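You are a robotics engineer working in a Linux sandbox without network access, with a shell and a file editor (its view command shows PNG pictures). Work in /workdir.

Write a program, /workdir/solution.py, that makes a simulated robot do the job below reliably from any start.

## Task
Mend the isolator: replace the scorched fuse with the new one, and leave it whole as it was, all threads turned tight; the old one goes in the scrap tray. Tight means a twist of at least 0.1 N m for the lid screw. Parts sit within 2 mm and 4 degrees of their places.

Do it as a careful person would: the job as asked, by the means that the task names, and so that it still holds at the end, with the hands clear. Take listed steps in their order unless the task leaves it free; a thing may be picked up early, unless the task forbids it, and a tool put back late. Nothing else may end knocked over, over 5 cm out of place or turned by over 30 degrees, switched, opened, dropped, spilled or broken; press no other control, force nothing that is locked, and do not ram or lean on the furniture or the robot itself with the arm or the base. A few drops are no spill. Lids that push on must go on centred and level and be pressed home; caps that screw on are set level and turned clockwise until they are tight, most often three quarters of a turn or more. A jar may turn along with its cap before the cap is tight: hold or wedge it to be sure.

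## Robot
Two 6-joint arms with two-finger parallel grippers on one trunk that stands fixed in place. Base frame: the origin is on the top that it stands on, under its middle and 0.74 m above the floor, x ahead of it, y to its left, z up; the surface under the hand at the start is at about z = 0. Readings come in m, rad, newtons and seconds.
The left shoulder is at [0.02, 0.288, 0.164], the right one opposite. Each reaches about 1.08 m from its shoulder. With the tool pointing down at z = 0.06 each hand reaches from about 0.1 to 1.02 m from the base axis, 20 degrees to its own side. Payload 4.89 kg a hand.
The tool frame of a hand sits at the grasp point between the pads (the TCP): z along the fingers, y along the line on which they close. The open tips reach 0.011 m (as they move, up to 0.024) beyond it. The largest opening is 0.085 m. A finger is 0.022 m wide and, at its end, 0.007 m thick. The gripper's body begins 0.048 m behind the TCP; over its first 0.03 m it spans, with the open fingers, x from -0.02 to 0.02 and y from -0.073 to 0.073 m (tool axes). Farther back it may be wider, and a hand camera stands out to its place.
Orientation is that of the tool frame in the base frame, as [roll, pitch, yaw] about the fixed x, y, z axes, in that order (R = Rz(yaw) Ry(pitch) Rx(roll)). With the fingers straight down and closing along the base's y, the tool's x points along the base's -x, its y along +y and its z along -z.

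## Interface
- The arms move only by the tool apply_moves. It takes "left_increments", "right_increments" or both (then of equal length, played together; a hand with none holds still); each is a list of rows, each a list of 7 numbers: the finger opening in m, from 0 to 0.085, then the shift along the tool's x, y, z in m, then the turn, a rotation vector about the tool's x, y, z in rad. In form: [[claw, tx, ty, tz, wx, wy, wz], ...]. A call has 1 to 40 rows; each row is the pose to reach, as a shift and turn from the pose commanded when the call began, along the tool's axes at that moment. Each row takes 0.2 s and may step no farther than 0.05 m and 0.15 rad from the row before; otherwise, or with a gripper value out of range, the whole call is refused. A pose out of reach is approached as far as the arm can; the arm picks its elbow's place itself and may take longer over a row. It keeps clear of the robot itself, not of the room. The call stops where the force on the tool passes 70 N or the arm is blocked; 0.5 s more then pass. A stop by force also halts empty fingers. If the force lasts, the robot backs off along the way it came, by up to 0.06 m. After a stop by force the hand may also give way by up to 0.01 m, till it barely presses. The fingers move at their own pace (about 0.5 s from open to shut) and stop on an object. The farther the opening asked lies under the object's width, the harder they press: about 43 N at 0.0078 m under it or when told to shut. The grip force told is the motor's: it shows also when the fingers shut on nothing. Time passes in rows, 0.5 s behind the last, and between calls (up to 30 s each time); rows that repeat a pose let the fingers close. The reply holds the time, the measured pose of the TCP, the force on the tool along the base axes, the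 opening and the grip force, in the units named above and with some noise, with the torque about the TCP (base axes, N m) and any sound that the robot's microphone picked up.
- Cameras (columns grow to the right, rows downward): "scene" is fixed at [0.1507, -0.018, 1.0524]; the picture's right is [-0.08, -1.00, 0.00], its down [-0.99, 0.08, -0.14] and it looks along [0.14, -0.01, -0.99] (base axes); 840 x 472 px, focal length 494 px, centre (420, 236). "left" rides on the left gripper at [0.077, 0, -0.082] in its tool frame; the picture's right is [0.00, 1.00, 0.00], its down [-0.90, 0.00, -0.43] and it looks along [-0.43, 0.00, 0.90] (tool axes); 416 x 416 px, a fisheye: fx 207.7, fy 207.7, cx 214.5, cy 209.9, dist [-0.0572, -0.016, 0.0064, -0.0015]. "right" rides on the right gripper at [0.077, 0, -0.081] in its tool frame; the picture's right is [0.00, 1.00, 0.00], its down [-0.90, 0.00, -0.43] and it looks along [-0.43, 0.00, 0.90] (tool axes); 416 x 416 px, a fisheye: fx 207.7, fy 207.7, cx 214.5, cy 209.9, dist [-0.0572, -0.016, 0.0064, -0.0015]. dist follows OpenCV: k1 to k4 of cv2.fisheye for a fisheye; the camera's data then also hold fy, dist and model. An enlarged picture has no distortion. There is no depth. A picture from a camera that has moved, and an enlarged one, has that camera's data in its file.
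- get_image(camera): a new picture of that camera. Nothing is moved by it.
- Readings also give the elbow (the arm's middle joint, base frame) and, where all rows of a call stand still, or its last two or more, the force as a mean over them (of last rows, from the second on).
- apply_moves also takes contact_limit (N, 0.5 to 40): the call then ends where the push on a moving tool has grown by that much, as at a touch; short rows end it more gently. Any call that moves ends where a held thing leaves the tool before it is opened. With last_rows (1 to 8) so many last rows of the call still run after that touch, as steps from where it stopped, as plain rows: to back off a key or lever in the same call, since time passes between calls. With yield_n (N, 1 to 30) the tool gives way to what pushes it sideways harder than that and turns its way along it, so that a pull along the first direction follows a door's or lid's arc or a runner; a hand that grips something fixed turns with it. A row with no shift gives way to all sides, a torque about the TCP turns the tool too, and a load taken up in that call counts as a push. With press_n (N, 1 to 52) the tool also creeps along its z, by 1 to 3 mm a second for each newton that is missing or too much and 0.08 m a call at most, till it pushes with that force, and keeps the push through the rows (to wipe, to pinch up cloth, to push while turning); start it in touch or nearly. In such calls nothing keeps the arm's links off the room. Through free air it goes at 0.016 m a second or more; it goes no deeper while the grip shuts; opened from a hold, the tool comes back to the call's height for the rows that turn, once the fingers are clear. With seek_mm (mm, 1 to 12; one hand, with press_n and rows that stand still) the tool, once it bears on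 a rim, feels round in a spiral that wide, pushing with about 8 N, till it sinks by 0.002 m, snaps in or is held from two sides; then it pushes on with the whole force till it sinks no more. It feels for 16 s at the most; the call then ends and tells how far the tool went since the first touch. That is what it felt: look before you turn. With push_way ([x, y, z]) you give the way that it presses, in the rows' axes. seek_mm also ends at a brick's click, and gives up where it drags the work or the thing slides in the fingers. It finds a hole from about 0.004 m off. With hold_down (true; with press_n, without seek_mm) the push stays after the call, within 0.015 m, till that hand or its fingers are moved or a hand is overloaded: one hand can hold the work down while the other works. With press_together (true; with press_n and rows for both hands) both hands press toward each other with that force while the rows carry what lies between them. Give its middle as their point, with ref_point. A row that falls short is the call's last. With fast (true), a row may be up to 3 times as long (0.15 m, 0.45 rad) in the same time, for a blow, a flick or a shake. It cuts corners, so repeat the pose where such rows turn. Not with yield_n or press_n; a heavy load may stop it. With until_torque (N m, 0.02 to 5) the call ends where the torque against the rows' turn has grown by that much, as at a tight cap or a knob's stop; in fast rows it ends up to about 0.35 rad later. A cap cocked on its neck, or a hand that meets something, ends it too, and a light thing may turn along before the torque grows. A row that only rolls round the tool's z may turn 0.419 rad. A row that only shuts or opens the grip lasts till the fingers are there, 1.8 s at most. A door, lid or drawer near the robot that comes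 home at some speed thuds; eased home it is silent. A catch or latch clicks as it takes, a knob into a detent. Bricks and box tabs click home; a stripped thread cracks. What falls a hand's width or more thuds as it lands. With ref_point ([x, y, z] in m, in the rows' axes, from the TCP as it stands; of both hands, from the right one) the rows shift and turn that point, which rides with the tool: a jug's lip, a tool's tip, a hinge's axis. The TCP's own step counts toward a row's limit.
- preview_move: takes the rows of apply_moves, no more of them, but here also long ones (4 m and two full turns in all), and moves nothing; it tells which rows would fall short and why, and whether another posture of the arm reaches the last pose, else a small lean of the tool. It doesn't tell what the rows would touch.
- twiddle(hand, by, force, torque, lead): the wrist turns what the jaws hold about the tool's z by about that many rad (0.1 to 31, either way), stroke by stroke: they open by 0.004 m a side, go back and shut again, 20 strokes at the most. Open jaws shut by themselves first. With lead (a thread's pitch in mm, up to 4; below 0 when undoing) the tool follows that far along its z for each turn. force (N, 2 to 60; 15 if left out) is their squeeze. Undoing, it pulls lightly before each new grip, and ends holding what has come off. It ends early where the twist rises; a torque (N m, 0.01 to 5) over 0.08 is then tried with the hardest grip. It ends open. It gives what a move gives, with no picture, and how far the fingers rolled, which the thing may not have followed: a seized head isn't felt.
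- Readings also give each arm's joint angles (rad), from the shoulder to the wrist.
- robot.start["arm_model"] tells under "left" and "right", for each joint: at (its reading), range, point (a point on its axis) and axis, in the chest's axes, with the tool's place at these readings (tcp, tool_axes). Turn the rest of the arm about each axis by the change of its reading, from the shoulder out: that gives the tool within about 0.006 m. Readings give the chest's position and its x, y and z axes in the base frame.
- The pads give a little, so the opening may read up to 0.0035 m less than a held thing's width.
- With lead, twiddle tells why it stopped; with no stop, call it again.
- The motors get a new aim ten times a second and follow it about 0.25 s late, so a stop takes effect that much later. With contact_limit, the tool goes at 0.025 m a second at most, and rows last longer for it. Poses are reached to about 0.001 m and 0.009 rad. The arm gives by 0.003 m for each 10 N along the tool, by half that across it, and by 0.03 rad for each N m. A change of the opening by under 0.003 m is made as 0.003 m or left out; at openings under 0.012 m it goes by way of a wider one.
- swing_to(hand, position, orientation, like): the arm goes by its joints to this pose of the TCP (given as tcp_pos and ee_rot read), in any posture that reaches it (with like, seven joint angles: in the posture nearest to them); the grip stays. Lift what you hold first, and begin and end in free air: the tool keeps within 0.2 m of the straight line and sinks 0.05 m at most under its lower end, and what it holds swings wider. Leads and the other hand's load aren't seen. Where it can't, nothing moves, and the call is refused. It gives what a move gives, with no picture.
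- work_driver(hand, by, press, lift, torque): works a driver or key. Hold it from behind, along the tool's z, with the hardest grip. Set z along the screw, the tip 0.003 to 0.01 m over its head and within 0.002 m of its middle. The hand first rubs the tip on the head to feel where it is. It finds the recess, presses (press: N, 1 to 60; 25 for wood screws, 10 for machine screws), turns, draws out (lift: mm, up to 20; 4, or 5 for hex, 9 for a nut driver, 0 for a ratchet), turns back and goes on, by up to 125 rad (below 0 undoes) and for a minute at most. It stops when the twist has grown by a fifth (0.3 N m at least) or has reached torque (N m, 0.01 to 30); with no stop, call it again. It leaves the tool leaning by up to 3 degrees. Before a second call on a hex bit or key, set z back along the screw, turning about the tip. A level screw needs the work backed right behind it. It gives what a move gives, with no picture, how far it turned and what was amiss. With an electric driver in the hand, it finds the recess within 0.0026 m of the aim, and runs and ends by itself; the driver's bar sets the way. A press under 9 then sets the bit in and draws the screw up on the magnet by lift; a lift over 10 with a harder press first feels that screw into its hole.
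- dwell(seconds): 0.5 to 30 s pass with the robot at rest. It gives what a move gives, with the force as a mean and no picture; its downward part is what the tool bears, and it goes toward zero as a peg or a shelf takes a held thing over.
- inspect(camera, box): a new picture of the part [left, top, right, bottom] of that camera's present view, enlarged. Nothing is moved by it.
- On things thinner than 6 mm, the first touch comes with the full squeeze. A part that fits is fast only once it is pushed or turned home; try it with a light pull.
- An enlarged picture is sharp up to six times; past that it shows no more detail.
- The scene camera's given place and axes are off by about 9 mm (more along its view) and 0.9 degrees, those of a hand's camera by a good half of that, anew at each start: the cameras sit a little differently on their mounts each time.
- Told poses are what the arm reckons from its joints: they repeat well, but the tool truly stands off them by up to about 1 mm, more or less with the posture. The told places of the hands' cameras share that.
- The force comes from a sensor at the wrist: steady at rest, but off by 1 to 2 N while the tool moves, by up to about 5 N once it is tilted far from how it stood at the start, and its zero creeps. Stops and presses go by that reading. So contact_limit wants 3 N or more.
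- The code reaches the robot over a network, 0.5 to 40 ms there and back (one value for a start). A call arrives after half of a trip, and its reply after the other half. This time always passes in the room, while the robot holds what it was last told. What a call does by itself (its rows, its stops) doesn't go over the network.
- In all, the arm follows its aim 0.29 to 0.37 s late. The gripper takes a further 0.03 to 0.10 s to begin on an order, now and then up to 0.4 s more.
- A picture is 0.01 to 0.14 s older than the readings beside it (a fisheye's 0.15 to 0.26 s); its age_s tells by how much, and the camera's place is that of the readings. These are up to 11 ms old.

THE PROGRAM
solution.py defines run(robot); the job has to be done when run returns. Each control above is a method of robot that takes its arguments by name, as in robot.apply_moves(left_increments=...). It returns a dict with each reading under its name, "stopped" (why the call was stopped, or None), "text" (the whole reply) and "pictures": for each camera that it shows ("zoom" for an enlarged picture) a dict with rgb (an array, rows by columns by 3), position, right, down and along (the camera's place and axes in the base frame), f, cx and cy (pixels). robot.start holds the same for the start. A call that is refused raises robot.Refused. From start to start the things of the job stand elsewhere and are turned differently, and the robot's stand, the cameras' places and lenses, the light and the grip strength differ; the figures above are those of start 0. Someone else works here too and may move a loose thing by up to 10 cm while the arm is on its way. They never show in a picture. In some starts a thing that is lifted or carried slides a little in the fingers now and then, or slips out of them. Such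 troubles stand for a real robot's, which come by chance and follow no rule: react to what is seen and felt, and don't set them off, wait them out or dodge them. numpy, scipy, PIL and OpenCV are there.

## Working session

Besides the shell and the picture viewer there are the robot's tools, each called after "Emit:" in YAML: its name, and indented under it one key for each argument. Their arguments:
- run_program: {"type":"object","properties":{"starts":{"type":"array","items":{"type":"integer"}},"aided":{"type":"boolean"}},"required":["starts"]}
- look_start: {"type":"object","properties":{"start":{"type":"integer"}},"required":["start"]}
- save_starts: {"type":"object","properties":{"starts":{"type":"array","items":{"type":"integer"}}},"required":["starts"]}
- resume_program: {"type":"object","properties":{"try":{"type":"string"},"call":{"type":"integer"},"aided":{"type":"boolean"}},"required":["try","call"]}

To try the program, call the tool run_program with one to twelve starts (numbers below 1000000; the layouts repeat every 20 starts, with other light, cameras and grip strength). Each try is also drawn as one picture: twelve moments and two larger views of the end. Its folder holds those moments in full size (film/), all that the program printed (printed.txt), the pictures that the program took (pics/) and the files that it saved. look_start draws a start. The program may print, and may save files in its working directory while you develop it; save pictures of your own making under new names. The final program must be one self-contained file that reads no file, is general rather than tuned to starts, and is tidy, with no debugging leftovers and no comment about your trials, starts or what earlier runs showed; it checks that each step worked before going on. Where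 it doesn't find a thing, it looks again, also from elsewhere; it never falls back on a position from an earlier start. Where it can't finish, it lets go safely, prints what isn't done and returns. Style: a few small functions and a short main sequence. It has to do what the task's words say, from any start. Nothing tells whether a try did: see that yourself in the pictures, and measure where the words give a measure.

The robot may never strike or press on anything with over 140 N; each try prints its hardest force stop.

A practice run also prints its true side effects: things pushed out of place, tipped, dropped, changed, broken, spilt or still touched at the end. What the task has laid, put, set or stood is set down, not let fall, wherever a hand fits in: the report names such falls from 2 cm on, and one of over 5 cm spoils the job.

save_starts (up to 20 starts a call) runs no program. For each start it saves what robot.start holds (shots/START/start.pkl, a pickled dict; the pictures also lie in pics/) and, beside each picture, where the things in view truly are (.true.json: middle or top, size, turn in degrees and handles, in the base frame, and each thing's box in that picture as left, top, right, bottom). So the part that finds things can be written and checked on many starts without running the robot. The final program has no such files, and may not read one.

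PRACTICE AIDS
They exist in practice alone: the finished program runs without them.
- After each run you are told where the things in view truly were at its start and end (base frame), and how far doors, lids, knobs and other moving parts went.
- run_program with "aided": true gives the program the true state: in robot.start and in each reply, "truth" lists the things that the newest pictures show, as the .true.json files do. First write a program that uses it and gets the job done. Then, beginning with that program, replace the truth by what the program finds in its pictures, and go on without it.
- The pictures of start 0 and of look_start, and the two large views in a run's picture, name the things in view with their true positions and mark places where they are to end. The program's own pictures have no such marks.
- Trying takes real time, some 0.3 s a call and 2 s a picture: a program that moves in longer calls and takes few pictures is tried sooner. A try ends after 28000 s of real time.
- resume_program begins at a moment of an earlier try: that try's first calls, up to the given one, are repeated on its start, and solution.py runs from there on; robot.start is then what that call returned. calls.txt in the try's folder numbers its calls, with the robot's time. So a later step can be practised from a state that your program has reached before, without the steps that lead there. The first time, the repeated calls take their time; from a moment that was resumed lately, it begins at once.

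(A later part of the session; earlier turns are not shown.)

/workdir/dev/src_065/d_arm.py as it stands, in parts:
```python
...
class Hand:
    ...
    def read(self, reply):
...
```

```bash
cd /workdir/dev; cat > q1.py <<'E'
import re,glob,sys
import numpy as np
rows=[]
for f in sorted(sum([glob.glob(f'/workdir/runs/{r}_*/out.txt') for r in sys.argv[1:]],[])):
    L=open(f).read().splitlines(); i=0
    while i<len(L):
        if L[i].startswith('   dip'):
            j=i; seq=[]
            while j<len(L) and not L[j].startswith('   touched'): seq.append(L[j]); j+=1
            if j>=len(L): break
            dips=[l for l in seq if l.startswith('   dip')]
            heads=[l.split()[1:] for l in seq if l.startswith('   head')][-2:]
            k=j; after=[]
            while k<len(L) and not re.match(r'(==|@@|   sight|   weight|   gauge)',L[k]): after.append(L[k]); k+=1
            nums=lambda l:[round(float(x),1) for x in re.findall(r'-?\d+\.\d*(?:e-?\d+)?',l)]
            rows.append((f.split('/')[-2],len(dips),nums(dips[-1]),heads,[(l.split()[0],nums(l)) for l in after if re.match(r'   (touched|pressed|stand)',l)]))
            i=k
        i+=1
print(len(rows))
n=0
for r in rows:
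    np_=sum(a=='pressed' for a,_ in r[4])
    if np_!=1 or [v for a,v in r[4] if a=='pressed'][0][2]>1.2:
        n+=1; print(r[0],r[1],r[2],r[3],' '.join(a[0]+str(v).replace(' ','') for a,v in r[4]))
print(n)
import pickle; pickle.dump(rows,open('/tmp/rows.pkl','wb'))
E
python3 q1.py 062 063 064; cat t_common.py t_res.py | head -120
```

```text
194
063_start3083 2 [-0.2, -0.3, 10.0] [['0.997', '0.971'], ['0.996', '0.343']] t[-0.4,0.2,2.9,-0.9,0.4,0.2] p[-0.8,0.4,1.5,-4.6,4.8,5.2] s[0.2,0.6,1.0] s[-1.2,-0.5,1.0] p[-0.8,0.6,0.1,-7.6,3.4,6.7] s[0.3,0.6,1.0] s[-1.4,-0.3,1.0]
063_start3083 3 [0.2, -0.4, 10.1] [['0.999', '0.974'], ['0.993', '0.388']] t[0.0,0.7,5.9,0.7,0.0,-1.9] p[0.0,-0.8,1.7,-3.8,-6.4,8.0] s[0.1,0.1,1.0] s[-0.9,-0.6,1.0] p[0.1,-0.9,1.6,-3.8,-9.6,8.9] s[-0.1,-0.1,1.0] s[-1.1,-0.8,1.0] p[-0.3,-1.1,0.5,-2.8,-6.4,6.9] s[-0.2,-0.1,1.0] s[-0.9,-0.6,1.0]
063_start3083 1 [-0.4, 0.1, 9.9] [['0.996', '0.975'], ['0.979', '0.474']] t[0.5,0.4,4.6,0.0,-0.1,-2.1] p[0.2,-0.2,2.4,-2.7,-2.5,8.2] s[1.8,-0.3,1.0] s[0.8,2.0,1.0] p[0.4,-0.2,-0.1,-2.2,-5.4,5.0] s[1.6,-0.5,1.0] s[0.7,1.9,1.0]
063_start3230 1 [-0.1, 0.2, 10.0] [['0.997', '0.06'], ['0.997', '0.976']] t[1.1,1.2,5.3,2.4,1.0,-1.6] p[1.5,0.7,4.7,1.4,0.3,6.8] s[-2.6,-0.5,1.0] s[-0.8,-1.2,0.9] p[0.5,1.0,4.8,3.0,4.2,6.7] s[-2.8,-1.1,1.0] s[-1.1,-1.9,0.9] p[0.5,0.5,5.4,6.6,3.7,5.2] s[-3.0,-0.3,1.0] s[-0.7,-2.1,0.9] p[0.5,0.4,5.4,8.4,5.1,5.4] s[-3.2,-0.5,1.0] s[-0.1,-3.0,0.9] p[-0.1,-0.2,6.1,7.9,3.3,7.8] s[-2.6,-0.9,1.0] s[0.5,-3.1,0.9]
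063_start3230 2 [1.1, 0.2, 9.8] [['0.972', '0.205'], ['0.996', '0.976']] t[-0.1,0.3,3.6,0.1,2.2,0.2] p[-0.1,0.6,1.8,-1.1,4.1,5.2] s[0.8,-0.1,1.0] s[-0.3,-0.7,1.0] p[-0.4,1.1,0.4,-2.8,7.1,5.6] s[0.3,0.1,1.0] s[-0.5,-0.7,1.0]
063_start3230 2 [-0.3, -0.4, 10.0] [['0.997', '-0.003'], ['0.997', '0.972']] t[-0.4,-0.8,4.1,0.7,-0.4,-1.6] p[0.9,-0.1,1.8,0.1,-1.4,7.0] s[-0.1,0.6,1.0] s[0.8,-0.8,1.0] p[-0.3,0.7,-0.4,3.8,0.6,5.8] s[-0.1,0.6,1.0] s[-0.8,0.2,1.0]
063_start3230 2 [-0.1, 0.2, 9.8] [['0.997', '0.141'], ['0.997', '0.972']] t[1.2,0.8,4.0,2.3,0.5,-0.4] p[1.7,1.0,4.4,2.5,0.6,7.5] s[0.2,-0.1,1.0] s[1.1,0.3,0.9] p[1.0,1.4,4.5,7.4,2.9,5.5] s[0.5,0.1,1.0] s[0.7,-0.1,0.9] p[0.4,0.7,5.4,7.5,5.7,8.1] s[-1.2,-0.1,1.0] s[1.4,-0.7,0.9] p[0.4,0.0,6.3,10.5,4.8,5.8] s[-2.8,-0.3,1.0] s[1.6,-1.6,0.9] p[-3.0,-2.0,5.0,1.2,2.9,7.9] s[-0.5,-0.1,1.0] s[2.8,-5.0,1.0]
063_start406 2 [0.3, 0.0, 9.8] [['0.997', '0.961'], ['0.998', '0.2']] t[0.3,-0.6,4.2,1.7,-1.6,-1.8] p[0.1,0.4,2.0,-2.5,-2.5,11.0] s[2.0,4.7,1.0]
063_start406 1 [0.3, -0.7, 9.9] [['0.986', '0.958'], ['0.996', '0.217']] t[-0.2,-1.1,3.6,-0.7,-0.3,-1.0] p[-0.3,-0.7,1.8,-0.7,-1.4,1.1] s[1.2,-2.5,1.0] s[-1.6,-0.8,1.0] p[0.1,1.0,-0.3,-0.5,-1.6,5.5] s[-1.1,-1.4,1.0] s[-1.6,-0.6,1.0]
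063_start411 1 [0.2, -0.0, 9.2] [['0.995', '0.967'], ['0.998', '0.36']] t[0.7,-0.9,5.4,-0.1,-1.9,-1.8] p[1.8,-1.0,2.8,-0.5,-4.6,6.3] s[2.8,1.1,1.0] s[-0.8,-1.9,1.0] p[0.2,0.5,1.7,1.5,-5.9,9.7] s[7.0,-4.0,0.6]
063_start411 1 [-0.2, -0.7, 10.2] [['0.999', '0.958'], ['0.999', '0.383']] t[0.2,-1.5,5.9,1.7,-4.8,-4.3] p[0.0,-0.7,2.8,-0.2,-5.8,9.8] s[4.0,-1.2,1.0]
063_start411 1 [0.1, 0.4, 9.5] [['0.997', '0.955'], ['0.998', '0.198']] t[-2.3,-1.9,5.1,-6.8,-8.2,-0.9] p[-2.0,-1.4,4.2,-5.8,-9.1,5.3] s[0.2,0.1,1.0] s[-2.8,-4.3,0.9]
063_start411 2 [-0.1, 0.2, 10.4] [['0.993', '0.963'], ['0.996', '0.354']] t[0.4,-0.2,3.1,1.2,-3.1,-1.6] p[-0.1,-0.5,1.6,-2.3,-3.0,9.7] s[1.9,1.6,1.0] s[1.1,0.3,1.0] p[-0.7,0.4,1.0,-5.2,-6.3,7.8] s[1.4,1.1,1.0] s[1.1,0.6,1.0]
063_start411 1 [-0.4, 0.1, 9.5] [['0.996', '0.962'], ['0.997', '0.236']] t[-0.6,-0.4,3.0,-0.1,-1.6,-1.0] p[-2.7,-1.3,4.4,-5.1,-3.5,1.9] s[-0.8,0.1,1.0] s[-3.2,-6.0,1.0]
063_start504 1 [-0.0, 0.4, 9.5] [['0.999', '0.081'], ['0.97', '0.951']] t[-0.4,0.9,4.5,0.4,5.2,-2.2] p[0.4,0.4,1.6,1.4,-0.2,8.0] s[4.2,-2.1,0.9]
063_start504 1 [0.3, -0.4, 9.6] [['0.999', '0.074'], ['0.997', '0.972']] t[-1.4,0.2,2.7,-1.2,0.0,0.4] p[-0.5,1.0,2.0,-4.9,0.0,6.1] s[-2.8,0.1,1.0] s[-1.6,0.7,0.9] p[-0.6,0.4,2.7,-6.3,0.9,6.2] s[-2.5,0.1,1.0] s[-1.2,1.1,0.9] p[-0.3,0.7,2.7,-6.9,2.4,5.8] s[-2.2,0.1,1.0] s[-1.2,1.9,0.9] p[-0.1,0.9,2.3,-8.2,6.2,5.0] s[-3.0,0.1,0.9] s[-1.9,2.1,0.9] p[0.3,0.5,2.7,-8.2,5.5,4.7] s[-2.9,0.2,0.9] s[-1.4,3.0,0.9]
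063_start504 2 [-0.0, 0.3, 9.3] [['0.995', '-0.002'], ['0.998', '0.972']] t[0.9,0.5,3.6,0.5,0.3,-1.4] p[1.4,0.2,2.7,3.5,-1.1,3.1] s[7.0,1.9,0.6]
063_start5050 1 [-0.2, 0.4, 10.0] [['0.973', '0.157'], ['0.997', '0.965']] t[-0.9,1.9,4.9,1.5,-0.3,-3.0] p[-0.8,1.3,2.7,-3.5,-0.9,7.9] s[1.8,-3.2,1.0]
064_start3230 2 [-0.2, -0.0, 9.6] [['0.994', '0.145'], ['0.999', '0.975']] t[-0.2,0.5,2.9,0.1,0.6,-0.2] s[0.6,-0.8,1.0] s[-0.1,-0.2,1.0] p[-0.3,0.7,1.3,-2.3,3.4,6.0] s[1.1,-0.7,1.0] s[0.2,-0.1,1.0] p[-0.9,0.8,-0.4,-3.0,4.1,5.8] s[0.7,-0.7,1.0] s[-0.1,-0.1,1.0]
064_start3230 2 [0.4, 0.4, 10.2] [['0.993', '0.158'], ['0.995', '0.97']] t[0.5,-0.4,3.9,0.0,-0.7,-2.0] s[-0.8,-1.6,1.0] s[2.5,1.1,1.0] p[0.7,-0.5,3.0,-1.4,-1.6,6.0] s[-0.1,-1.4,1.0] s[2.4,-0.1,1.0] p[0.5,-0.2,1.8,0.7,-3.8,8.7] s[0.1,-1.2,1.0] s[1.1,0.3,1.0] p[-0.4,0.4,1.4,-0.6,-2.1,8.7] s[0.1,-1.4,1.0] s[-0.8,-0.8,1.0] p[-0.4,0.8,-0.1,-0.3,-2.0,6.7] s[-0.1,-1.1,1.0] s[-0.1,-0.9,1.0]
064_start3230 1 [-0.3, -0.1, 9.9] [['0.997', '0.042'], ['0.998', '0.972']] t[-1.2,0.2,5.5,-1.8,0.3,-0.7] s[7.0,4.2,0.4]
064_start3230 10 [0.2, -0.0, 10.0] [['0.972', '0.802'], ['0.981', '0.967']] t[0.7,0.3,5.8,0.8,-0.4,-1.8] s[-0.2,0.1,1.0] s[-1.1,-0.2,1.0] p[0.9,0.7,4.8,1.6,-4.6,6.5] s[-1.1,0.8,1.0] s[-2.2,-0.1,1.0] p[-0.4,-0.2,4.4,2.2,-5.0,6.7] s[-0.3,0.1,0.9] s[-1.4,-1.1,1.0] p[-0.2,-0.9,3.7,-1.8,-6.8,8.3] s[1.4,-0.1,0.9] s[-0.7,-1.8,1.0] p[0.2,-2.4,1.9,1.1,-9.9,7.6] s[1.6,-0.1,1.0] s[2.4,-1.4,1.0] p[0.8,-0.3,1.3,3.4,-13.8,7.1] s[-1.6,0.7,1.0] s[0.7,-1.1,1.0]
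064_start3230 1 [0.1, 0.7, 10.0] [['0.998', '0.262'], ['0.997', '0.97']] t[-0.9,-0.0,4.5,0.7,-1.0,-1.9] s[0.2,0.3,1.0] s[0.6,-4.7,1.0]
064_start3230 1 [0.3, -0.5, 9.4] [['0.995', '0.399'], ['0.995', '0.971']] t[-1.7,0.4,5.5,-2.2,-0.4,-0.8] s[-3.8,0.1,1.0]
064_start3230 10 [-0.6, 0.0, 9.1] [['0.997', '0.271'], ['0.956', '0.995']] t[-0.0,0.2,18.0,0.8,-1.1,-2.2]
064_start406 2 [-0.3, -0.3, 9.5] [['0.996', '0.96'], ['0.989', '0.272']] t[-0.0,1.8,4.5,0.2,0.5,-1.9] s[-0.1,0.1,1.0] s[-3.8,-2.0,1.0]
064_start406 1 [0.1, 0.3, 9.5] [['0.995', '0.96'], ['0.995', '0.168']] t[0.0,0.1,3.3,0.3,-0.4,-1.2] s[-0.2,-0.1,1.0] s[-5.2,4.0,1.0]
064_start406 2 [0.2, 0.1, 9.7] [['0.998', '0.961'], ['0.996', '0.263']] t[0.6,-0.3,4.3,-0.8,-2.1,0.4] s[0.1,-0.7,1.0] s[0.3,0.6,1.0] p[0.4,0.2,2.3,-0.5,3.3,4.9] s[0.1,-0.5,1.0] s[0.1,0.1,1.0] p[0.5,0.7,-0.3,-0.9,1.3,4.4] s[0.1,-0.6,1.0] s[0.7,-0.1,1.0]
064_start411 2 [0.5, 0.1, 9.7] [['0.996', '0.959'], ['0.997', '0.248']] t[-0.1,0.8,4.4,0.0,-0.5,-5.2] s[-0.6,0.7,1.0] s[-0.9,0.5,1.0] p[-0.6,0.9,1.7,-7.5,1.6,8.8] s[-0.1,0.5,1.0] s[-2.4,0.2,1.0] p[-0.6,1.0,1.6,-7.4,5.1,7.8] s[-0.1,0.6,1.0] s[-2.0,0.3,1.0] p[-0.7,0.9,1.5,-11.4,7.3,8.5] s[-0.3,0.8,1.0] s[-2.5,0.6,1.0] p[-0.2,0.3,1.6,-10.1,6.7,8.0] s[0.1,0.9,1.0] s[-2.2,0.8,1.0] p[0.5,-0.4,1.9,-9.6,2.7,8.9] s[0.7,0.9,1.0] s[-1.2,0.8,1.0]
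064_start411 1 [-0.1, 0.2, 9.6] [['0.997', '0.964'], ['0.999', '0.328']] t[-0.3,-0.0,3.9,0.1,-1.2,-3.0] s[-0.7,0.3,1.0] s[0.3,0.2,1.0] p[-0.2,0.7,1.4,-3.6,3.0,6.8] s[-0.6,0.1,1.0] s[0.2,0.1,1.0] p[-0.2,1.1,0.9,-7.1,4.6,7.0] s[-0.5,0.3,1.0] s[0.1,0.3,1.0]
064_start411 1 [0.1, 0.4, 9.8] [['0.997', '0.962'], ['0.998', '0.273']] t[0.4,0.1,4.2,0.7,-0.5,0.3] s[0.6,0.2,1.0] s[-1.9,3.4,1.0]
064_start411 1 [-0.1, 0.2, 10.1] [['0.995', '0.957'], ['0.997', '0.438']] t[-0.5,0.3,3.2,-0.3,-0.6,-2.5] s[-0.3,-0.5,1.0] s[-2.4,-0.6,1.0] p[-0.0,0.8,1.7,-3.7,2.4,7.7] s[-0.3,-0.1,1.0] s[-1.9,-0.2,1.0] p[-0.3,1.1,1.3,-3.2,4.6,7.3] s[-0.5,-0.6,1.0] s[-1.9,-0.7,1.0] p[-0.4,1.0,1.2,-7.0,7.4,7.1] s[-0.5,-0.2,1.0] s[-2.1,-0.3,1.0] p[-0.7,0.1,1.4,-6.7,7.3,7.3] s[-0.6,-0.1,1.0] s[-2.2,-0.1,1.0] p[-0.4,-0.2,1.8,-7.6,8.0,4.7] s[-0.3,-0.2,1.0] s[-1.9,-0.3,1.0]
064_start411 2 [0.3, -0.1, 9.8] [['0.998', '0.964'], ['0.998', '0.335']] t[-0.4,-0.0,3.5,0.3,-1.5,-1.1] s[0.3,0.2,1.0] s[-2.1,-0.8,1.0] p[-0.7,0.2,1.3,-2.8,2.8,5.2] s[0.5,0.1,1.0] s[-0.9,-1.1,1.0] p[-0.4,0.7,-0.1,-5.8,1.6,6.2] s[0.3,0.3,1.0] s[-1.6,-0.8,1.0]
064_start411 1 [0.0, 0.9, 9.7] [['0.995', '0.96'], ['0.989', '0.286']] t[-0.3,1.2,4.5,-0.3,-0.1,-1.5] s[0.5,-0.1,1.0] s[-4.5,-1.8,1.0]
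064_start504 1 [0.1, 0.2, 9.4] [['0.998', '0.063'], ['0.998', '0.965']] t[-1.5,0.1,4.0,-1.0,1.0,-1.8] s[4.8,-2.9,0.9]
064_start504 10 [0.5, 0.9, 9.7] [['0.42', '0.936'], ['0.179', '0.909']] t[0.3,-0.5,18.3,1.1,-0.2,-2.1]
064_start504 1 [-0.6, 0.5, 9.5] [['0.988', '0.199'], ['0.996', '0.965']] t[-0.8,0.5,4.9,1.3,0.0,-1.6] s[3.0,-4.0,1.0]
064_start5050 1 [-0.5, -0.2, 9.8] [['0.997', '0.097'], ['0.996', '0.966']] t[0.4,-0.8,5.1,2.6,-1.2,-2.7] s[4.8,-2.8,1.0]
064_start5050 1 [0.5, 0.5, 9.6] [['0.985', '0.207'], ['0.986', '0.96']] t[-0.1,0.1,3.2,0.0,-0.1,-1.3] s[-1.1,-0.1,1.0] s[-0.8,-0.1,1.0] p[0.1,1.1,1.3,-1.3,2.8,5.9] s[-0.8,0.1,1.0] s[-0.6,-0.2,1.0] p[-0.1,1.0,-0.4,-3.7,6.2,5.6] s[-1.1,-0.1,1.0] s[-0.3,-0.3,1.0]
064_start5050 2 [-0.1, -0.2, 9.6] [['0.991', '0.246'], ['0.999', '0.964']] t[-0.4,0.1,4.3,0.8,1.3,-4.3] s[-0.5,0.8,1.0] s[-0.6,0.1,1.0] p[-0.5,0.3,3.0,-5.0,3.1,6.9] s[1.1,1.1,1.0] s[-0.7,0.2,1.0] p[-0.6,0.5,2.9,-4.3,2.9,4.3] s[0.8,0.8,1.0] s[-0.6,0.1,1.0] p[-0.4,0.5,3.0,-6.9,6.6,6.8] s[0.9,1.1,1.0] s[-0.5,0.2,1.0] p[-0.3,0.5,3.1,-6.9,6.2,6.7] s[1.4,1.2,1.0] s[-0.3,0.3,1.0] p[0.1,0.5,3.6,-10.2,7.3,7.2] s[0.9,0.7,1.0] s[-0.6,-0.1,1.0]
064_start5050 2 [0.4, -0.2, 10.0] [['0.996', '0.135'], ['0.997', '0.963']] t[-0.2,-0.0,5.6,1.3,-0.7,-2.8] s[0.2,-1.4,1.0] s[-0.7,-0.1,1.0] p[0.1,-0.4,2.9,2.9,-5.5,7.3] s[-0.5,-0.8,1.0] s[-0.6,0.1,1.0] p[0.1,-0.7,2.9,2.2,-8.3,5.6] s[-0.7,-0.9,1.0] s[-0.7,0.1,1.0] p[0.2,-0.7,2.9,0.6,-12.2,6.7] s[-0.6,-1.1,1.0] s[-0.7,0.1,1.0] p[-0.1,-0.8,2.5,1.1,-12.0,6.5] s[-0.7,-1.1,1.0] s[-0.6,-0.1,1.0] p[-0.2,-0.4,0.7,0.8,-13.1,5.4] s[-0.8,-1.1,1.0] s[-1.1,0.1,1.0]
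064_start5050 2 [0.4, 0.1, 9.8] [['0.998', '0.096'], ['0.998', '0.965']] t[0.1,0.6,3.5,0.3,0.2,-2.4] s[-0.1,-0.1,1.0] s[-0.7,-0.3,1.0] p[0.2,0.5,1.6,-2.3,3.7,6.2] s[-0.1,-0.1,1.0] s[-0.7,-0.2,1.0] p[-0.6,0.9,-0.1,-3.0,6.6,7.6] s[-0.1,-0.1,1.0] s[-0.8,-0.3,1.0]
064_start515 2 [-0.1, 0.4, 9.9] [['0.993', '0.972'], ['0.992', '0.069']] t[1.1,-0.5,4.1,3.7,-6.5,5.2] s[1.1,0.3,1.0] s[-4.2,4.0,1.0]
064_start515 2 [-0.3, -0.4, 10.0] [['0.991', '0.967'], ['0.982', '0.438']] t[-0.1,0.5,4.2,-0.8,-1.1,-1.6] s[-0.1,0.3,1.0] s[-0.2,-1.6,1.0] p[-0.3,0.4,3.3,-7.8,-1.2,7.3] s[-0.1,0.6,1.0] s[-1.2,-1.4,1.0] p[-0.5,0.1,3.0,-7.7,-2.0,8.3] s[0.1,0.6,1.0] s[-1.1,-1.6,1.0] p[-0.4,0.0,3.0,-7.0,-1.1,5.8] s[0.1,0.6,1.0] s[-1.1,-1.6,1.0] p[-0.4,-0.0,3.0,-9.3,-2.8,6.0] s[-0.1,0.7,1.0] s[-1.8,-1.4,1.0] p[-0.6,-0.2,3.0,-11.1,0.2,5.9] s[-0.1,0.7,1.0] s[-1.9,-1.4,1.0]
064_start515 2 [-0.3, -0.4, 9.9] [['0.998', '0.977'], ['0.984', '0.424']] t[-1.6,-0.1,5.6,-2.7,1.3,-0.9] s[0.8,-1.1,1.0] s[2.1,1.8,1.0] p[-1.4,-0.6,4.5,-5.0,-3.6,6.0] s[1.4,0.1,1.0] s[0.9,1.9,1.0] p[-1.1,-0.6,4.1,-6.5,-2.4,4.9] s[1.1,0.8,1.0] s[0.3,1.9,1.0] p[-0.8,-0.6,4.2,-9.8,-0.7,5.9] s[1.1,1.1,1.0] s[0.3,1.6,1.0] p[-0.4,-0.2,4.4,-10.9,-5.7,6.5] s[0.8,2.6,1.0] s[-0.5,2.2,1.0] p[1.3,-0.2,0.7,-9.2,-11.7,7.0] s[0.8,7.0,0.8]
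064_start515 10 [-0.3, -0.0, 10.0] [['0.933', '0.928'], ['0.908', '0.903']] t[0.4,0.4,18.2,1.0,0.1,-1.7]
46


import pickle, sys, traceback
np.set_printoptions(precision=4, suppress=True, linewidth=200)
LOG=[]; TRUTH={}; TAG=['']
class Spy:
    def __init__(s,robot): s.r=robot; s.start=robot.start; s.Refused=robot.Refused; s.note(robot.start); s.t=0; s.n=0
    def note(s,r):
        if r.get('truth'):
            for n in {t['name'] for t in r['truth']}: TRUTH[n]=[t for t in r['truth'] if t['name']==n]
            s.last=r['truth']
    def __getattr__(s,n):
        f=getattr(s.r,n)
        def g(**k):
            r=f(**k); s.n+=1; s.t=r.get('time',s.t)
            if n in('get_image','inspect'): s.note(r)
            extra=[l for l in r['text'].split('\n') if not l.startswith(('left_','right_','chest','time','left joints allow','right joints allow','hardest press','stops so far','head pan'))]
            if 'leant' in r['text'] or 'passed its limit' in r['text']: print('!! HIT',s.n,TAG[0])
            if n not in('get_image','inspect','preview_move') and extra: print(f'   [{s.n} t{s.t:.0f}]',' | '.join(e.replace('the force on the tool changed by as much as was asked','CONTACT').split('; the commanded pose')[0][:300] for e in extra))
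            return r
        return g
_init=Picture.__init__
def _pinit(s,data,hand_pose,gap,mount):
    _init(s,data,hand_pose,gap,mount)
    LOG.append(dict(tag=TAG[0],pic=dict(data,rgb=cv2.imencode('.png',data['rgb'])[1].tobytes()),pose=hand_pose.copy(),gap=gap,mount=mount.copy(),truth=getattr(SPY,'last',None)))
Picture.__init__=_pinit
def tag(t): TAG[0]=t
def tpose(n,z=0,k=0): t=TRUTH[n][k]; return at(*t['centre'][:2],z,np.radians(t['yaw']))
def tshow(*names):
    print('      T',[(t['name'][:12],t.get('centre'),t.get('yaw'),t.get('tilt'),t.get('now')) for t in SPY.last if any(n in t['name'] for n in names)])
def st(h,t=''): print(f'{t:12s} [{SPY.n} t{SPY.t:.0f}] {h.name[0]} p{h.pose[:3,3]} F{h.force} M{h.moment} gap {h.gap}')
_run=run
def run(robot):
    global SPY
    SPY=Spy(robot)
    import contextlib, io
    out=io.StringIO()
    with contextlib.redirect_stdout(out):
        try: main(SPY)
        except Exception: traceback.print_exc(file=sys.stdout)
    open('out.txt','w').write(out.getvalue()); pickle.dump(LOG,open('log.pkl','wb'))
    L=out.getvalue().split('\n'); print([l for l in L if l.startswith('==')][-1:], [l[3:60] for l in L if l.startswith('!!')][:5], L[-2][:200])
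def resumed(robot,claw=0.):
    robot.start=dict(robot.start); robot.start['pictures']={n:robot.get_image(camera=n)['pictures'][n] for n in('left','right')}
    b=Bench(robot); b.right.claw=claw; return b
def ortho_(m): 
    m=np.array(m,float); m[:3,:3]=Rotation.from_matrix(m[:3,:3]).as_matrix(); return m
```

```bash
cd /workdir/dev; cat ../runs/062_*/out.txt | grep '@@' | cut -c1-8 | sort | uniq -c; python3 q1.py 049 051 056 057 | cut -c1-300
```

```text
      8 @@ A BAD
     27 @@ A ok 
      7 @@ B BAD
     22 @@ B ok 
      8 @@ C BAD
     25 @@ C ok 
      9 @@ D BAD
     23 @@ D ok 
    111 @@ noent
36
051_start3083 1 [0.0, -0.2, 9.3] [['0.998', '0.975'], ['0.996', '0.487']] t[-0.2,0.7,3.9,0.9,3.4,-4.0] p[-0.3,0.7,1.6,-1.3,0.5,5.0]
051_start3230 1 [0.3, -0.1, 9.6] [['0.996', '0.074'], ['0.993', '0.976']] t[0.8,-0.4,4.7,1.7,0.4,-3.8] p[0.4,0.1,2.0,-2.1,0.7,7.5]
056_start406 2 [0.0, 0.3, 9.9] [['0.981', '0.946'], ['0.986', '0.172']] t[0.0,1.4,5.7,-0.1,-0.6,-0.2] p[-0.1,0.6,2.3,-1.0,-3.6,2.8] p[0.1,-0.2,-0.3,-3.7,-2.4,14.6]
056_start411 1 [-0.1, 0.6, 9.8] [['0.994', '0.961'], ['0.999', '0.193']] t[0.6,-0.1,3.2,0.6,-0.4,-1.3] p[-0.1,-0.0,2.3,-1.3,-1.8,7.1] p[0.5,0.6,2.0,-4.1,-3.8,8.9] p[-0.2,0.2,-0.3,0.1,-2.9,5.5]
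057_start504 2 [-0.1, -0.3, 10.0] [['0.995', '0.01'], ['0.998', '0.973']] t[0.5,-0.6,4.2,0.4,-0.4,-1.4] p[-0.2,-1.4,2.0,-0.2,-0.2,6.3] p[0.5,0.7,-0.0,0.0,0.7,6.4]
057_start515 1 [-0.3, 0.5, 9.1] [['0.995', '0.964'], ['0.99', '0.063']] t[-2.5,-1.1,5.0,-3.4,-0.7,-0.1] p[-1.0,-0.6,2.5,-2.5,-2.1,5.7] p[-1.3,1.4,3.9,-2.9,0.3,2.0] p[-1.3,0.7,3.6,-6.3,-0.4,6.6] p[-0.9,0.8,3.7,-12.1,2.5,7.1]
6
```

```bash
cd /workdir/dev; cat ../runs/062_*/out.txt | grep '@@' | sed 's/  */ /g; s/, /,/g' | cut -c1-260 | head -70
```

```text
@@ A ok [0.5 0.6 9.8] [(1,0,6,0),(0,1,6,0)] | [0.6 0.6 3.4] [-0.4 -0.4 -1.3] [ 0.07 -0.01 0.04] [(1,0,0,0),(0,1,0,0)] True | [0.3 0.5 2.1] [-2. -6.3 5.8] [0.37 0.21 0.05] [(1,0,0,0),(0,1,0,0)]
@@ B ok [ 0.7 -0.5 10.4] [(1,0,7,0),(0,1,5,1)] | [ 0.3 -0.8 0.2] [-1.2 -1.1 3.6] [0.25 0.11 0.02] [(0,0,0,0),(0,1,0,0)] False | [ 0.2 -0.3 0.1] [-3. -1.3 6.8] [-0.02 0.04 -0.16] [(0,0,0,0),(0,1,0,0)]
@@ C ok [ 0.8 -0.7 9.6] [(1,0,4,0),(0,1,5,0)] | [-0.2 -0.5 0.7] [-1.2 -1.8 6.8] [ 0.06 0.06 -0.04] [(0,0,0,0),(0,1,0,0)] False | [0.2 0.1 0.4] [-0.7 2.1 5. ] [-0.35 0.05 -0.05] [(0,0,0,0),(0,1,0,0)]
@@ D ok [-0.3 -1. 9.8] [(0,-1,5,0),(0,1,6,0)] | [-0.5 -0.6 1.3] [ 0.1 0.8 -1.2] [ 0.01 0.05 -0.13] [(0,-1,0,0),(-1,0,0,0)] False | [-0.5 -0.1 0.6] [-1.5 1.1 4.6] [-0.32 -0.07 -0.05] [(0,-1,0,0),(-1,0,0,0)]
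@@ A ok [-1.4 -0.5 10.3] [(0,0,6,1),(-1,0,5,1)] | [-1.1 -0.5 0.8] [-0.5 0.3 0.7] [ 0.12 -0.02 0.05] [(0,-1,0,0),(-1,0,0,0)] True | [-0.9 -0.5 0.8] [ 0.7 -1.7 7.9] [-0.07 -0.02 0.05] [(0,-1,0,0),(-1,0,0,0)]
@@ B ok [-0.3 -1. 10.5] [(0,-1,6,1),(0,0,7,1)] | [-0.3 -0.1 0.3] [-2.1 1.6 6. ] [-0.43 -0.03 0.19] [(0,-1,0,0),(-1,0,0,0)] False | [-0.3 -0.1 0.2] [-1.1 -1. 4.3] [ 0.12 -0.06 0.01] [(0,-1,0,0),(-1,0,0,0)]
@@ C BAD [-0.1 -0.9 10. ] [(-1,-2,6,1),(0,0,5,3)] | [ 0.8 -0.4 4.8] [0.6 1.1 0. ] [ 0.01 -0.07 -0.03] [(4,2,6,28),(-1,0,0,0)] True | [ 0.8 -0.4 4.8] [0.6 1.1 0. ] [ 0.01 -0.07 -0.03] [(4,2,6,28),(-1,0,0,0)]
@@ D ok [-0.7 0.6 9.7] [(-1,-1,6,0),(-1,0,5,0)] | [-1.6 -0.5 2.9] [ 0.4 -0.5 0.1] [0.03 0.12 0.05] [(-1,-2,0,0),(-1,0,0,0)] False | [-1. -0.8 0.3] [0.3 0.3 6. ] [-0.57 -0.02 0.04] [(-1,-2,0,0),(-1,0,0,0)]
@@ A ok [-0.9 -0.8 9.6] [(-1,-1,6,0),(0,0,5,0)] | [-1.4 -0.5 2.8] [ 0.7 0.5 -1. ] [-0.05 0.11 -0.01] [(-1,-2,0,0),(-1,0,0,0)] True | [-1.2 -0.7 0.3] [-1.5 -1.4 9.5] [-0.56 0.04 -0.12] [(-1,-2,0,0),(-1,0,0,0)]
@@ noenter
@@ C ok [-1.3 -0.4 10. ] [(-2,-2,5,0),(-2,-1,5,0)] | [-1. -0.3 3.7] [0.2 0. 0.1] [-0.01 0.13 0. ] [(-1,-2,0,0),(-1,-1,0,0)] True | [-1.1 -0.4 3.5] [-1. -5.3 6.1] [0.14 0.22 0.13] [(-1,-2,0,0),(-1,-1,0,0)]
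@@ D ok [-0.9 -0.3 10.1] [(-2,-2,5,0),(-1,0,6,0)] | [-1.4 -1.9 2.3] [ 0.9 0.6 -1.5] [-0.05 0.12 -0.01] [(-1,-2,0,0),(-1,0,0,0)] False | [-1.1 -2. 0.4] [-1.9 -0.1 7.9] [-0.55 -0.02 -0.15] [(-1,-2,0,0),(-1,0,0,0)]
@@ A ok [-0.6 0.1 10.2] [(-1,-1,6,1),(-1,0,5,1)] | [-0.5 -0.1 6.3] [ 1.5 0.5 -2.6] [ 0.01 0.19 -0.03] [(-1,-1,3,1),(-1,0,0,0)] True | [-1.2 -0.9 2.2] [-1.2 -5.8 5.1] [0.43 0.36 0.17] [(-1,-1,0,0),(-1,0,0,0)]
@@ B ok [-0.8 1. 10. ] [(-1,-1,6,2),(-1,0,6,2)] | [-1. 0.2 3.1] [-1.1 -6. 6.8] [ 0.27 0.25 -0.14] [(-1,-1,0,0),(-1,0,0,0)] False | [-1.2 0. 2.8] [-0.6 -5.5 5.5] [0.12 0.24 0. ] [(-1,-1,0,0),(-1,0,0,0)]
@@ C ok [0.6 0.7 9.9] [(0,-1,6,4),(-1,0,6,1)] | [-0.6 -0.5 3.1] [-0.4 -0.3 -0.2] [ 0.01 0.06 -0.03] [(-1,-1,0,0),(-1,0,0,0)] True | [-1.1 -0.6 1.3] [-0.3 -6. 6.3] [0.28 0.25 0.06] [(-1,-1,0,0),(-1,0,0,0)]
@@ D ok [-1.4 -0.3 9.9] [(-2,-2,5,0),(-1,0,6,0)] | [-1.6 -0.8 1.8] [ 0.3 0.6 -2. ] [-0.06 0.16 -0.11] [(-1,-1,0,0),(-1,0,0,0)] False | [-1.7 -0.8 0.4] [-1.6 -2.4 7.2] [ 0.22 -0.01 -0.02] [(-1,-1,0,0),(-1,0,0,0)]
@@ A ok [0.2 0.6 9.6] [(-1,-1,5,0),(-1,0,5,1)] | [-0.8 0.1 4.2] [ 0.3 -0.6 0.1] [ 0.01 0.07 -0.09] [(-2,-2,0,0),(-1,0,0,0)] True | [-0.8 0.1 4.1] [-1.8 -4.9 6.5] [-0.13 -0.03 -0.18] [(-2,-2,0,0),(-1,0,0,0)]
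@@ B ok [-0.9 1.2 9.8] [(-2,-1,4,1),(-1,1,6,2)] | [-0.9 0.3 4.2] [-0.8 -4.6 6.3] [ 0.03 -0.02 -0.04] [(-2,-1,0,0),(-2,0,0,0)] False | [-0.9 0.2 4.1] [-0.4 -5.3 6.5] [ 0.21 0.14 -0.22] [(-2,-1,0,0),(-2,0,0,0)]
@@ C ok [-0.8 -0.8 9.5] [(-2,-2,5,0),(-2,-1,5,0)] | [-1.2 -0.5 3.8] [ 0.3 -0.4 -0.2] [0. 0.14 0. ] [(-2,-1,0,0),(-2,0,0,0)] True | [-1.1 -0.6 3.8] [-4.2 -2. 5.9] [ 0.28 0.07 -0.09] [(-2,-1,0,0),(-2,0,0,0)]
@@ D BAD [0.8 0.4 9.5] [(0,-1,6,6),(0,0,6,6)] | [1.1 0.4 5.2] [1.1 1.3 0.3] [-0.02 0.04 0. ] [(0,-1,2,9),(0,0,3,13)] False | [1.1 0.4 5.2] [1.1 1.3 0.3] [-0.02 0.04 0. ] [(0,-1,2,9),(0,0,3,13)]
@@ A ok [0. 0.7 9.4] [(-1,-1,5,2),(-1,0,6,1)] | [-0.5 0.1 4.3] [-1.9 1.8 -6.4] [-0.03 0.15 -0.07] [(-1,-1,0,0),(-1,0,0,0)] True | [-0.4 0.3 3.4] [-6.3 -4.8 9.5] [-0.17 0.05 -0.35] [(-1,-1,0,0),(-1,0,0,0)]
@@ B ok [0. 1.2 9.7] [(0,0,7,3),(-1,1,5,2)] | [-0.3 0.3 3.6] [-1.6 -5.3 5.7] [-0.04 0.2 0.15] [(-1,-1,0,0),(-1,0,0,0)] False | [-0.4 0.1 3.4] [-4.6 -5.1 6.4] [ 0.22 0.33 -0.06] [(-1,-1,0,0),(-1,0,0,0)]
@@ C ok [-0.8 -0.3 9.6] [(-1,-2,5,0),(-2,-1,5,0)] | [-1.3 -0.4 1. ] [1.7 0.2 1.6] [-0.32 0.17 -0.07] [(-1,-1,0,0),(-1,0,0,0)] False | [-1.3 -0.4 1. ] [-0.2 -1.5 5.6] [ 0.06 0.08 -0.15] [(-1,-1,0,0),(-1,0,0,0)]
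@@ D ok [ 0.6 -0.4 9.1] [(0,-1,5,4),(0,0,5,2)] | [ 0.7 -0.4 4.1] [0.4 1.6 0.6] [-0.19 0.05 0.04] [(1,0,0,3),(3,3,2,1)] False | [-0.9 0. 2.7] [-6.1 -2.7 6.3] [ 0.28 -0.08 -0.01] [(-1,-1,0,0),(-1,3,2,7)]
@@ A BAD [-0.8 -0.6 10.1] [(-1,-3,4,10),(-6,3,13,2)] | [-1.1 -0.5 8.9] [ 0.8 -0.3 -1.5] [ 0.08 0.12 -0.02] [(-2,-3,3,11),(-7,3,11,2)] True | [-1.1 -0.5 8.9] [ 0.8 -0.3 -1.5] [ 0.08 0.12 -0.02] [(-2,-3,3,11),(-7,3,11,2)]
@@ noenter
@@ noenter
@@ noenter
@@ noenter
@@ noenter
@@ C BAD [-1.1 -2.1 9.4] [(-2,-4,5,1),(1,-2,6,1)] | [-0.7 -1.3 6.1] [0.5 0.1 0.4] [0.01 0.05 0.01] [(-1,-3,3,14),(1,-1,2,0)] True | [-0.7 -1.3 6.1] [0.5 0.1 0.4] [0.01 0.05 0.01] [(-1,-3,3,14),(1,-1,2,0)]
@@ noenter
@@ noenter
@@ noenter
@@ C BAD [-0.3 -1.6 9.7] [(-2,-3,6,4),(2,-1,5,0)] | [-0.4 -1.3 6.1] [ 0.6 1.1 -0.1] [-0.13 0.08 -0.03] [(-1,-3,3,10),(1,-1,2,0)] True | [-0.4 -1.3 6.1] [ 0.6 1.1 -0.1] [-0.13 0.08 -0.03] [(-1,-3,3,10),(1,-1,2,0)]
@@ D BAD [-1.2 -1.8 9.9] [(-2,-4,5,1),(1,-2,6,0)] | [-1.6 -2. 5.6] [1.3 0.4 0.3] [ 0.02 0.01 -0.02] [(-2,-4,2,1),(1,-2,1,1)] False | [-1.6 -2. 5.6] [1.3 0.4 0.3] [ 0.02 0.01 -0.02] [(-2,-4,2,1),(1,-2,1,1)]
@@ noenter
@@ noenter
@@ noenter
@@ noenter
@@ A BAD [ 1.3 -0.3 10.5] [(1,0,7,1),(1,1,6,3)] | [2.1 2.3 6.5] [ 2.5 4.9 -1.4] [ 0.17 -0.17 0.43] [(0,0,3,6),(5,6,4,7)] True | [2.1 2.3 6.5] [ 2.5 4.9 -1.4] [ 0.17 -0.17 0.43] [(0,0,3,6),(5,6,4,7)]
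@@ B ok [ 0.4 -0.5 9.6] [(1,-2,6,0),(-1,-1,5,1)] | [0.6 0.5 3.3] [-1.5 -2.7 6.9] [0.09 0.19 0. ] [(1,-1,0,0),(-1,2,2,6)] False | [0.6 0.4 3.1] [-2.4 -2.3 9.9] [ 0.04 0.12 -0.09] [(1,-1,0,0),(0,2,2,7)]
@@ C ok [ 1.2 -0.9 14.2] [(3,-1,16,6),(-1,-1,0,0)] | [-0.1 -0.7 1.1] [ 2.2 -2.2 12.2] [-0.5 -0.13 -0.17] [(1,-1,0,0),(-1,-1,0,0)] False | [-0.1 -0.7 1.1] [ 3.3 -0.9 6.2] [-0.4 -0.14 -0.2 ] [(1,-1,0,0),(-1,-1,0,0)]
@@ D ok [-0.9 -0.6 10.1] [(0,-1,7,1),(-1,-1,5,1)] | [ 0. -0.3 1.4] [ 1.9 -0.5 0.4] [ 0.13 -0.04 -0.1 ] [(0,-1,0,0),(-1,-1,0,0)] False | [-0.3 -0.6 -0.5] [-0.8 -0.5 8.5] [-0.38 -0.06 -0.24] [(0,-1,0,0),(-1,-1,0,0)]
@@ A ok [0.5 0.1 9.9] [(0,-2,7,1),(-1,-1,5,1)] | [ 0.7 -0.3 2.9] [-0.4 -0.1 -0.7] [-0.02 -0.01 -0.02] [(0,-2,0,0),(-1,-1,0,0)] True | [ 0.2 -0.4 -0.1] [-4.5 -3.1 5.8] [-0.33 0.11 -0.04] [(0,-2,0,0),(-1,-1,0,0)]
@@ B ok [-0.5 1.1 9.8] [(-1,-1,7,1),(-2,-1,5,1)] | [-0.2 0.3 1.6] [-2.4 -5.8 7.9] [-0.29 -0.19 0.02] [(-1,-2,0,0),(-1,-1,0,0)] False | [-0.2 0.1 1.4] [-0.6 -5.6 5. ] [0.18 0.25 0.24] [(-1,-2,0,0),(-1,-1,0,0)]
@@ C ok [ 0.7 -0.7 10. ] [(0,-2,6,0),(-1,-2,6,1)] | [ 0.1 -1. 2.1] [-0.9 -0.5 0.6] [0.18 0. 0.07] [(-1,-1,0,0),(-1,-1,0,0)] True | [-0.4 -0.3 -0.2] [-1.3 -1. 6.4] [0.25 0.29 0.02] [(-1,-1,0,0),(-1,-1,0,0)]
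@@ D ok [ 0.2 -1.4 9.9] [(-1,-2,7,0),(-1,-1,6,0)] | [-0.1 -1.4 0.6] [-0.1 0. -1.1] [0.1 0.03 0.02] [(-1,-2,0,0),(-1,-1,0,0)] False | [-0.3 -1.1 -0.4] [-2.9 -0.3 8.7] [-0.48 -0.12 -0.18] [(-1,-2,0,0),(-1,-1,0,0)]
@@ A ok [ 0.8 -0.4 9.6] [(-1,-1,7,1),(-1,0,6,1)] | [ 0.4 -0.8 3.5] [ 0.1 -0.4 -1. ] [0.1 0.05 0. ] [(-1,-2,0,0),(-2,-1,0,0)] True | [-0.6 -1.1 -0.4] [-4.8 -5.5 5.9] [0.48 0.27 0.12] [(-1,-2,0,0),(-2,-1,0,0)]
@@ B ok [-0.3 1.4 10. ] [(-1,-1,7,3),(-1,0,6,4)] | [-0.2 0.2 3. ] [-0.8 -4.4 4.4] [ 0.18 0.12 -0.03] [(-2,-2,0,0),(-2,-1,0,0)] False | [-0.2 0.2 2.8] [-1.9 -6. 6.3] [0.2 0.08 0.18] [(-2,-2,0,0),(-2,-1,0,0)]
@@ C ok [0.7 0.3 9.7] [(-1,-2,8,2),(-1,0,3,1)] | [-0.7 -0.2 1.9] [-0.1 -0.6 -0.8] [0.13 0.13 0.03] [(-1,-2,0,0),(-2,-1,0,0)] True | [-0.7 -0.7 1.1] [-1.3 -2.1 6.1] [0.01 0.02 0.04] [(-1,-2,0,0),(-2,-1,0,0)]
@@ D ok [-0.5 -0.8 10.2] [(-1,-2,5,1),(-2,-1,7,1)] | [-0.8 -1.5 2. ] [ 0.3 -0.5 -1.1] [0.1 0.04 0.02] [(-1,-2,0,0),(-2,-1,0,0)] False | [-0.9 -0.8 0.2] [ 0.5 -2.3 5.6] [0.56 0.27 0.05] [(-1,-2,0,0),(-2,-1,0,0)]
@@ A ok [ 0.1 -1.4 9.7] [(-1,-2,6,2),(-1,-1,6,2)] | [-0.4 -1.5 2.8] [ 0.4 -0.2 -0.7] [0.06 0.06 0.01] [(-2,-2,0,0),(-2,-1,0,0)] True | [-0.7 -1.6 -0.1] [-3.7 -3. 6.3] [0.5 0.32 0.18] [(-2,-2,0,0),(-2,-1,0,0)]
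@@ B ok [1. 1.2 9.8] [(-1,-1,7,6),(-1,0,6,4)] | [-0.5 -0.1 3. ] [-3.8 -5.4 7.9] [0.37 0.31 0.1 ] [(-2,-2,0,0),(-2,-1,0,0)] False | [-0.5 -0.2 2.8] [-3.7 -4.9 6.9] [0.25 0.23 0.19] [(-2,-2,0,0),(-2,-1,0,0)]
@@ C BAD [ 0.7 -0.5 9.6] [(-1,-2,7,1),(-1,-2,5,1)] | [-0.6 -0.6 2.5] [0.3 0. 1.2] [0.12 0.03 0.07] [(-1,-2,0,0),(-2,2,1,12)] True | [-0.6 -0.6 2.5] [0.3 0. 1.2] [0.12 0.03 0.07] [(-1,-2,0,0),(-2,2,1,12)]
@@ D ok [ 0.1 -1.5 9.7] [(-1,-2,6,0),(-2,-2,7,0)] | [-0.9 -1.3 1.6] [-0.3 -0.8 0.3] [ 0.11 0.13 -0.01] [(-2,-2,0,0),(-2,-2,0,0)] False | [-1. -1.2 -0.8] [-1.1 -3.3 7.9] [ 0.3 0.13 -0.23] [(-2,-2,0,0),(-2,-2,0,0)]
@@ A ok [ 0.3 -0. 9.6] [(-1,-2,6,3),(-2,-1,6,2)] | [-0.5 -0.4 3. ] [-0.4 -0.9 0.5] [ 0.13 0.08 -0.01] [(-2,-3,0,0),(-2,-2,0,0)] True | [-0.8 -0.4 2.7] [-4.5 -3.9 4.9] [0.12 0.01 0. ] [(-2,-3,0,0),(-2,-2,0,0)]
@@ B ok [-0.7 0.5 9.5] [(-2,-2,7,2),(-2,-1,5,1)] | [-0.8 -0.7 2.8] [-0.3 -5.3 4.9] [ 0.03 0.19 -0.03] [(-2,-3,0,0),(-2,-2,0,0)] False | [-1. -0.7 2.6] [-0.7 -5.6 5.1] [-0.06 0.06 -0.16] [(-2,-3,0,0),(-2,-2,0,0)]
@@ C ok [ 0.3 -1.6 9.6] [(-1,-3,6,1),(-2,-2,6,0)] | [-0.8 -1.7 2.3] [ 1. -2.1 1.4] [0.18 0.04 0.07] [(-2,-3,0,0),(1,0,2,5)] True | [-0.6 -1.9 1.8] [ 0.3 -3. 6.5] [ 0.04 -0.02 0.17] [(-2,-3,0,0),(1,0,3,5)]
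@@ D ok [ 1.4 -0.1 17. ] [(3,1,20,7),(-2,0,1,3)] | [ 0.8 -1. 8.9] [-1.8 -2.5 1.7] [-0.09 0.13 -0.26] [(3,1,10,2),(-2,-1,0,0)] False | [ 0.2 -0.8 7.4] [-4.6 -2. 5.3] [-0.43 0.04 -0.3 ] [(3,1,10,4),(-2,-1,0,0)]
@@ A ok [ 0.2 -1.3 10.1] [(-1,-1,6,5),(-2,0,6,0)] | [-0.7 -1.7 4.2] [-0.9 0.5 -8.3] [ 0.22 0.14 -0.04] [(-2,-2,0,0),(-2,-1,0,0)] True | [-0.9 -0.7 2.4] [-4.5 -3.4 5.5] [ 0.3 -0.01 0.04] [(-2,-2,0,0),(-2,-1,0,0)]
@@ B ok [0.3 0.4 9.8] [(-1,-2,6,1),(-1,-1,5,3)] | [-0.8 0. 3. ] [-3. -5.1 6.6] [-0.11 -0.06 -0.04] [(-2,-2,0,0),(-2,-1,0,0)] False | [-0.9 0. 2.8] [-3.9 -6. 6.5] [0.35 0.25 0.13] [(-2,-2,0,0),(-2,-1,0,0)]
@@ C ok [ 0.6 -1. 9.9] [(-1,-2,7,3),(-2,-2,4,1)] | [ 0.3 -0.5 3.6] [-1.7 -0.7 -3.4] [-0.05 0.12 -0.1 ] [(-1,-1,0,0),(-2,-1,0,0)] True | [-0.1 -0.3 2.5] [-6.1 -5.6 7. ] [ 0.05 -0.07 -0.15] [(-1,-1,0,0),(-2,-1,0,0)]
@@ D ok [ 0.1 -1.4 10. ] [(-2,-2,6,0),(-2,-1,7,0)] | [-0.1 -1.3 1.6] [-0.4 -1.3 0.2] [ 0.12 0.14 -0.23] [(-1,-1,0,0),(-2,-1,0,0)] False | [-0.8 -0.8 -0.8] [ 0. -2.7 5.5] [0.53 0.33 0.14] [(-1,-1,0,0),(-2,-1,0,0)]
@@ A ok [0.6 1.1 9.9] [(-1,0,10,5),(-1,0,6,2)] | [-0.2 0.6 3.2] [-0.1 -4. -0.7] [ 0.17 0.14 -0.02] [(-2,-1,0,0),(-2,-1,0,0)] True | [-0.4 0.5 2.7] [-1.1 -7.4 9.1] [ 0.35 0.22 -0.22] [(-2,-1,0,0),(-2,-1,0,0)]
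@@ B ok [ 0.5 -0.4 10. ] [(-2,-2,7,0),(-1,-1,7,3)] | [ 0.3 -0.3 3.1] [-0.8 -0.3 6.3] [-0.05 -0.16 -0.16] [(-2,-2,0,0),(2,3,2,2)] False | [ 0.3 -0.2 3. ] [ 0.1 -2.6 7.1] [ 0.06 -0.16 -0.08] [(-2,-2,0,0),(2,3,2,4)]
@@ C ok [-1. 0.9 9.3] [(-2,-1,6,0),(-3,0,5,3)] | [-1.3 0.1 3.2] [ 0.3 -1.6 0.8] [ 0.14 0.1 -0.14] [(-2,-1,0,0),(-3,-1,0,0)] True | [-1.2 -0.1 3. ] [-0.7 -6.3 7.5] [ 0.27 0.14 -0.09] [(-2,-1,0,0),(-3,-1,0,0)]
@@ D BAD [ 0.6 -0.2 9.9] [(-1,-1,10,3),(-2,-1,8,4)] | [ 0.4 -0.5 3.3] [ 0.8 -1.6 0.9] [ 0.28 0.01 -0.12] [(-1,-1,4,12),(-2,-1,1,4)] False | [ 0.4 -0.5 3.3] [ 0.8 -1.6 0.9] [ 0.28 0.01 -0.12] [(-1,-1,4,11),(-3,-1,0,0)]
@@ A BAD [ 1.3 0.2 10.4] [(0,-1,10,1),(-2,-1,7,4)] | [1.5 0.3 5.5] [ 0.7 -1.2 0.3] [ 0.18 0. -0.09] [(0,-1,10,1),(-2,-1,3,9)] True | [1.5 0.3 5.5] [ 0.7 -1.2 0.3] [ 0.18 0. -0.09] [(0,-1,10,1),(-2,-1,3,9)]
@@ B ok [-0.2 -0.8 9.6] [(-2,-2,6,2),(-2,-1,6,1)] | [-0.9 -0.7 2.9] [-5.4 -5.6 5.9] [ 0.21 0.01 -0.12] [(-2,-1,0,0),(-3,-1,0,0)] False | [-1.1 -0.8 2.6] [-4.6 -3.4 5.7] [ 0.16 -0.03 -0.13] [(-2,-1,0,0),(-3,-1,0,0)]
```

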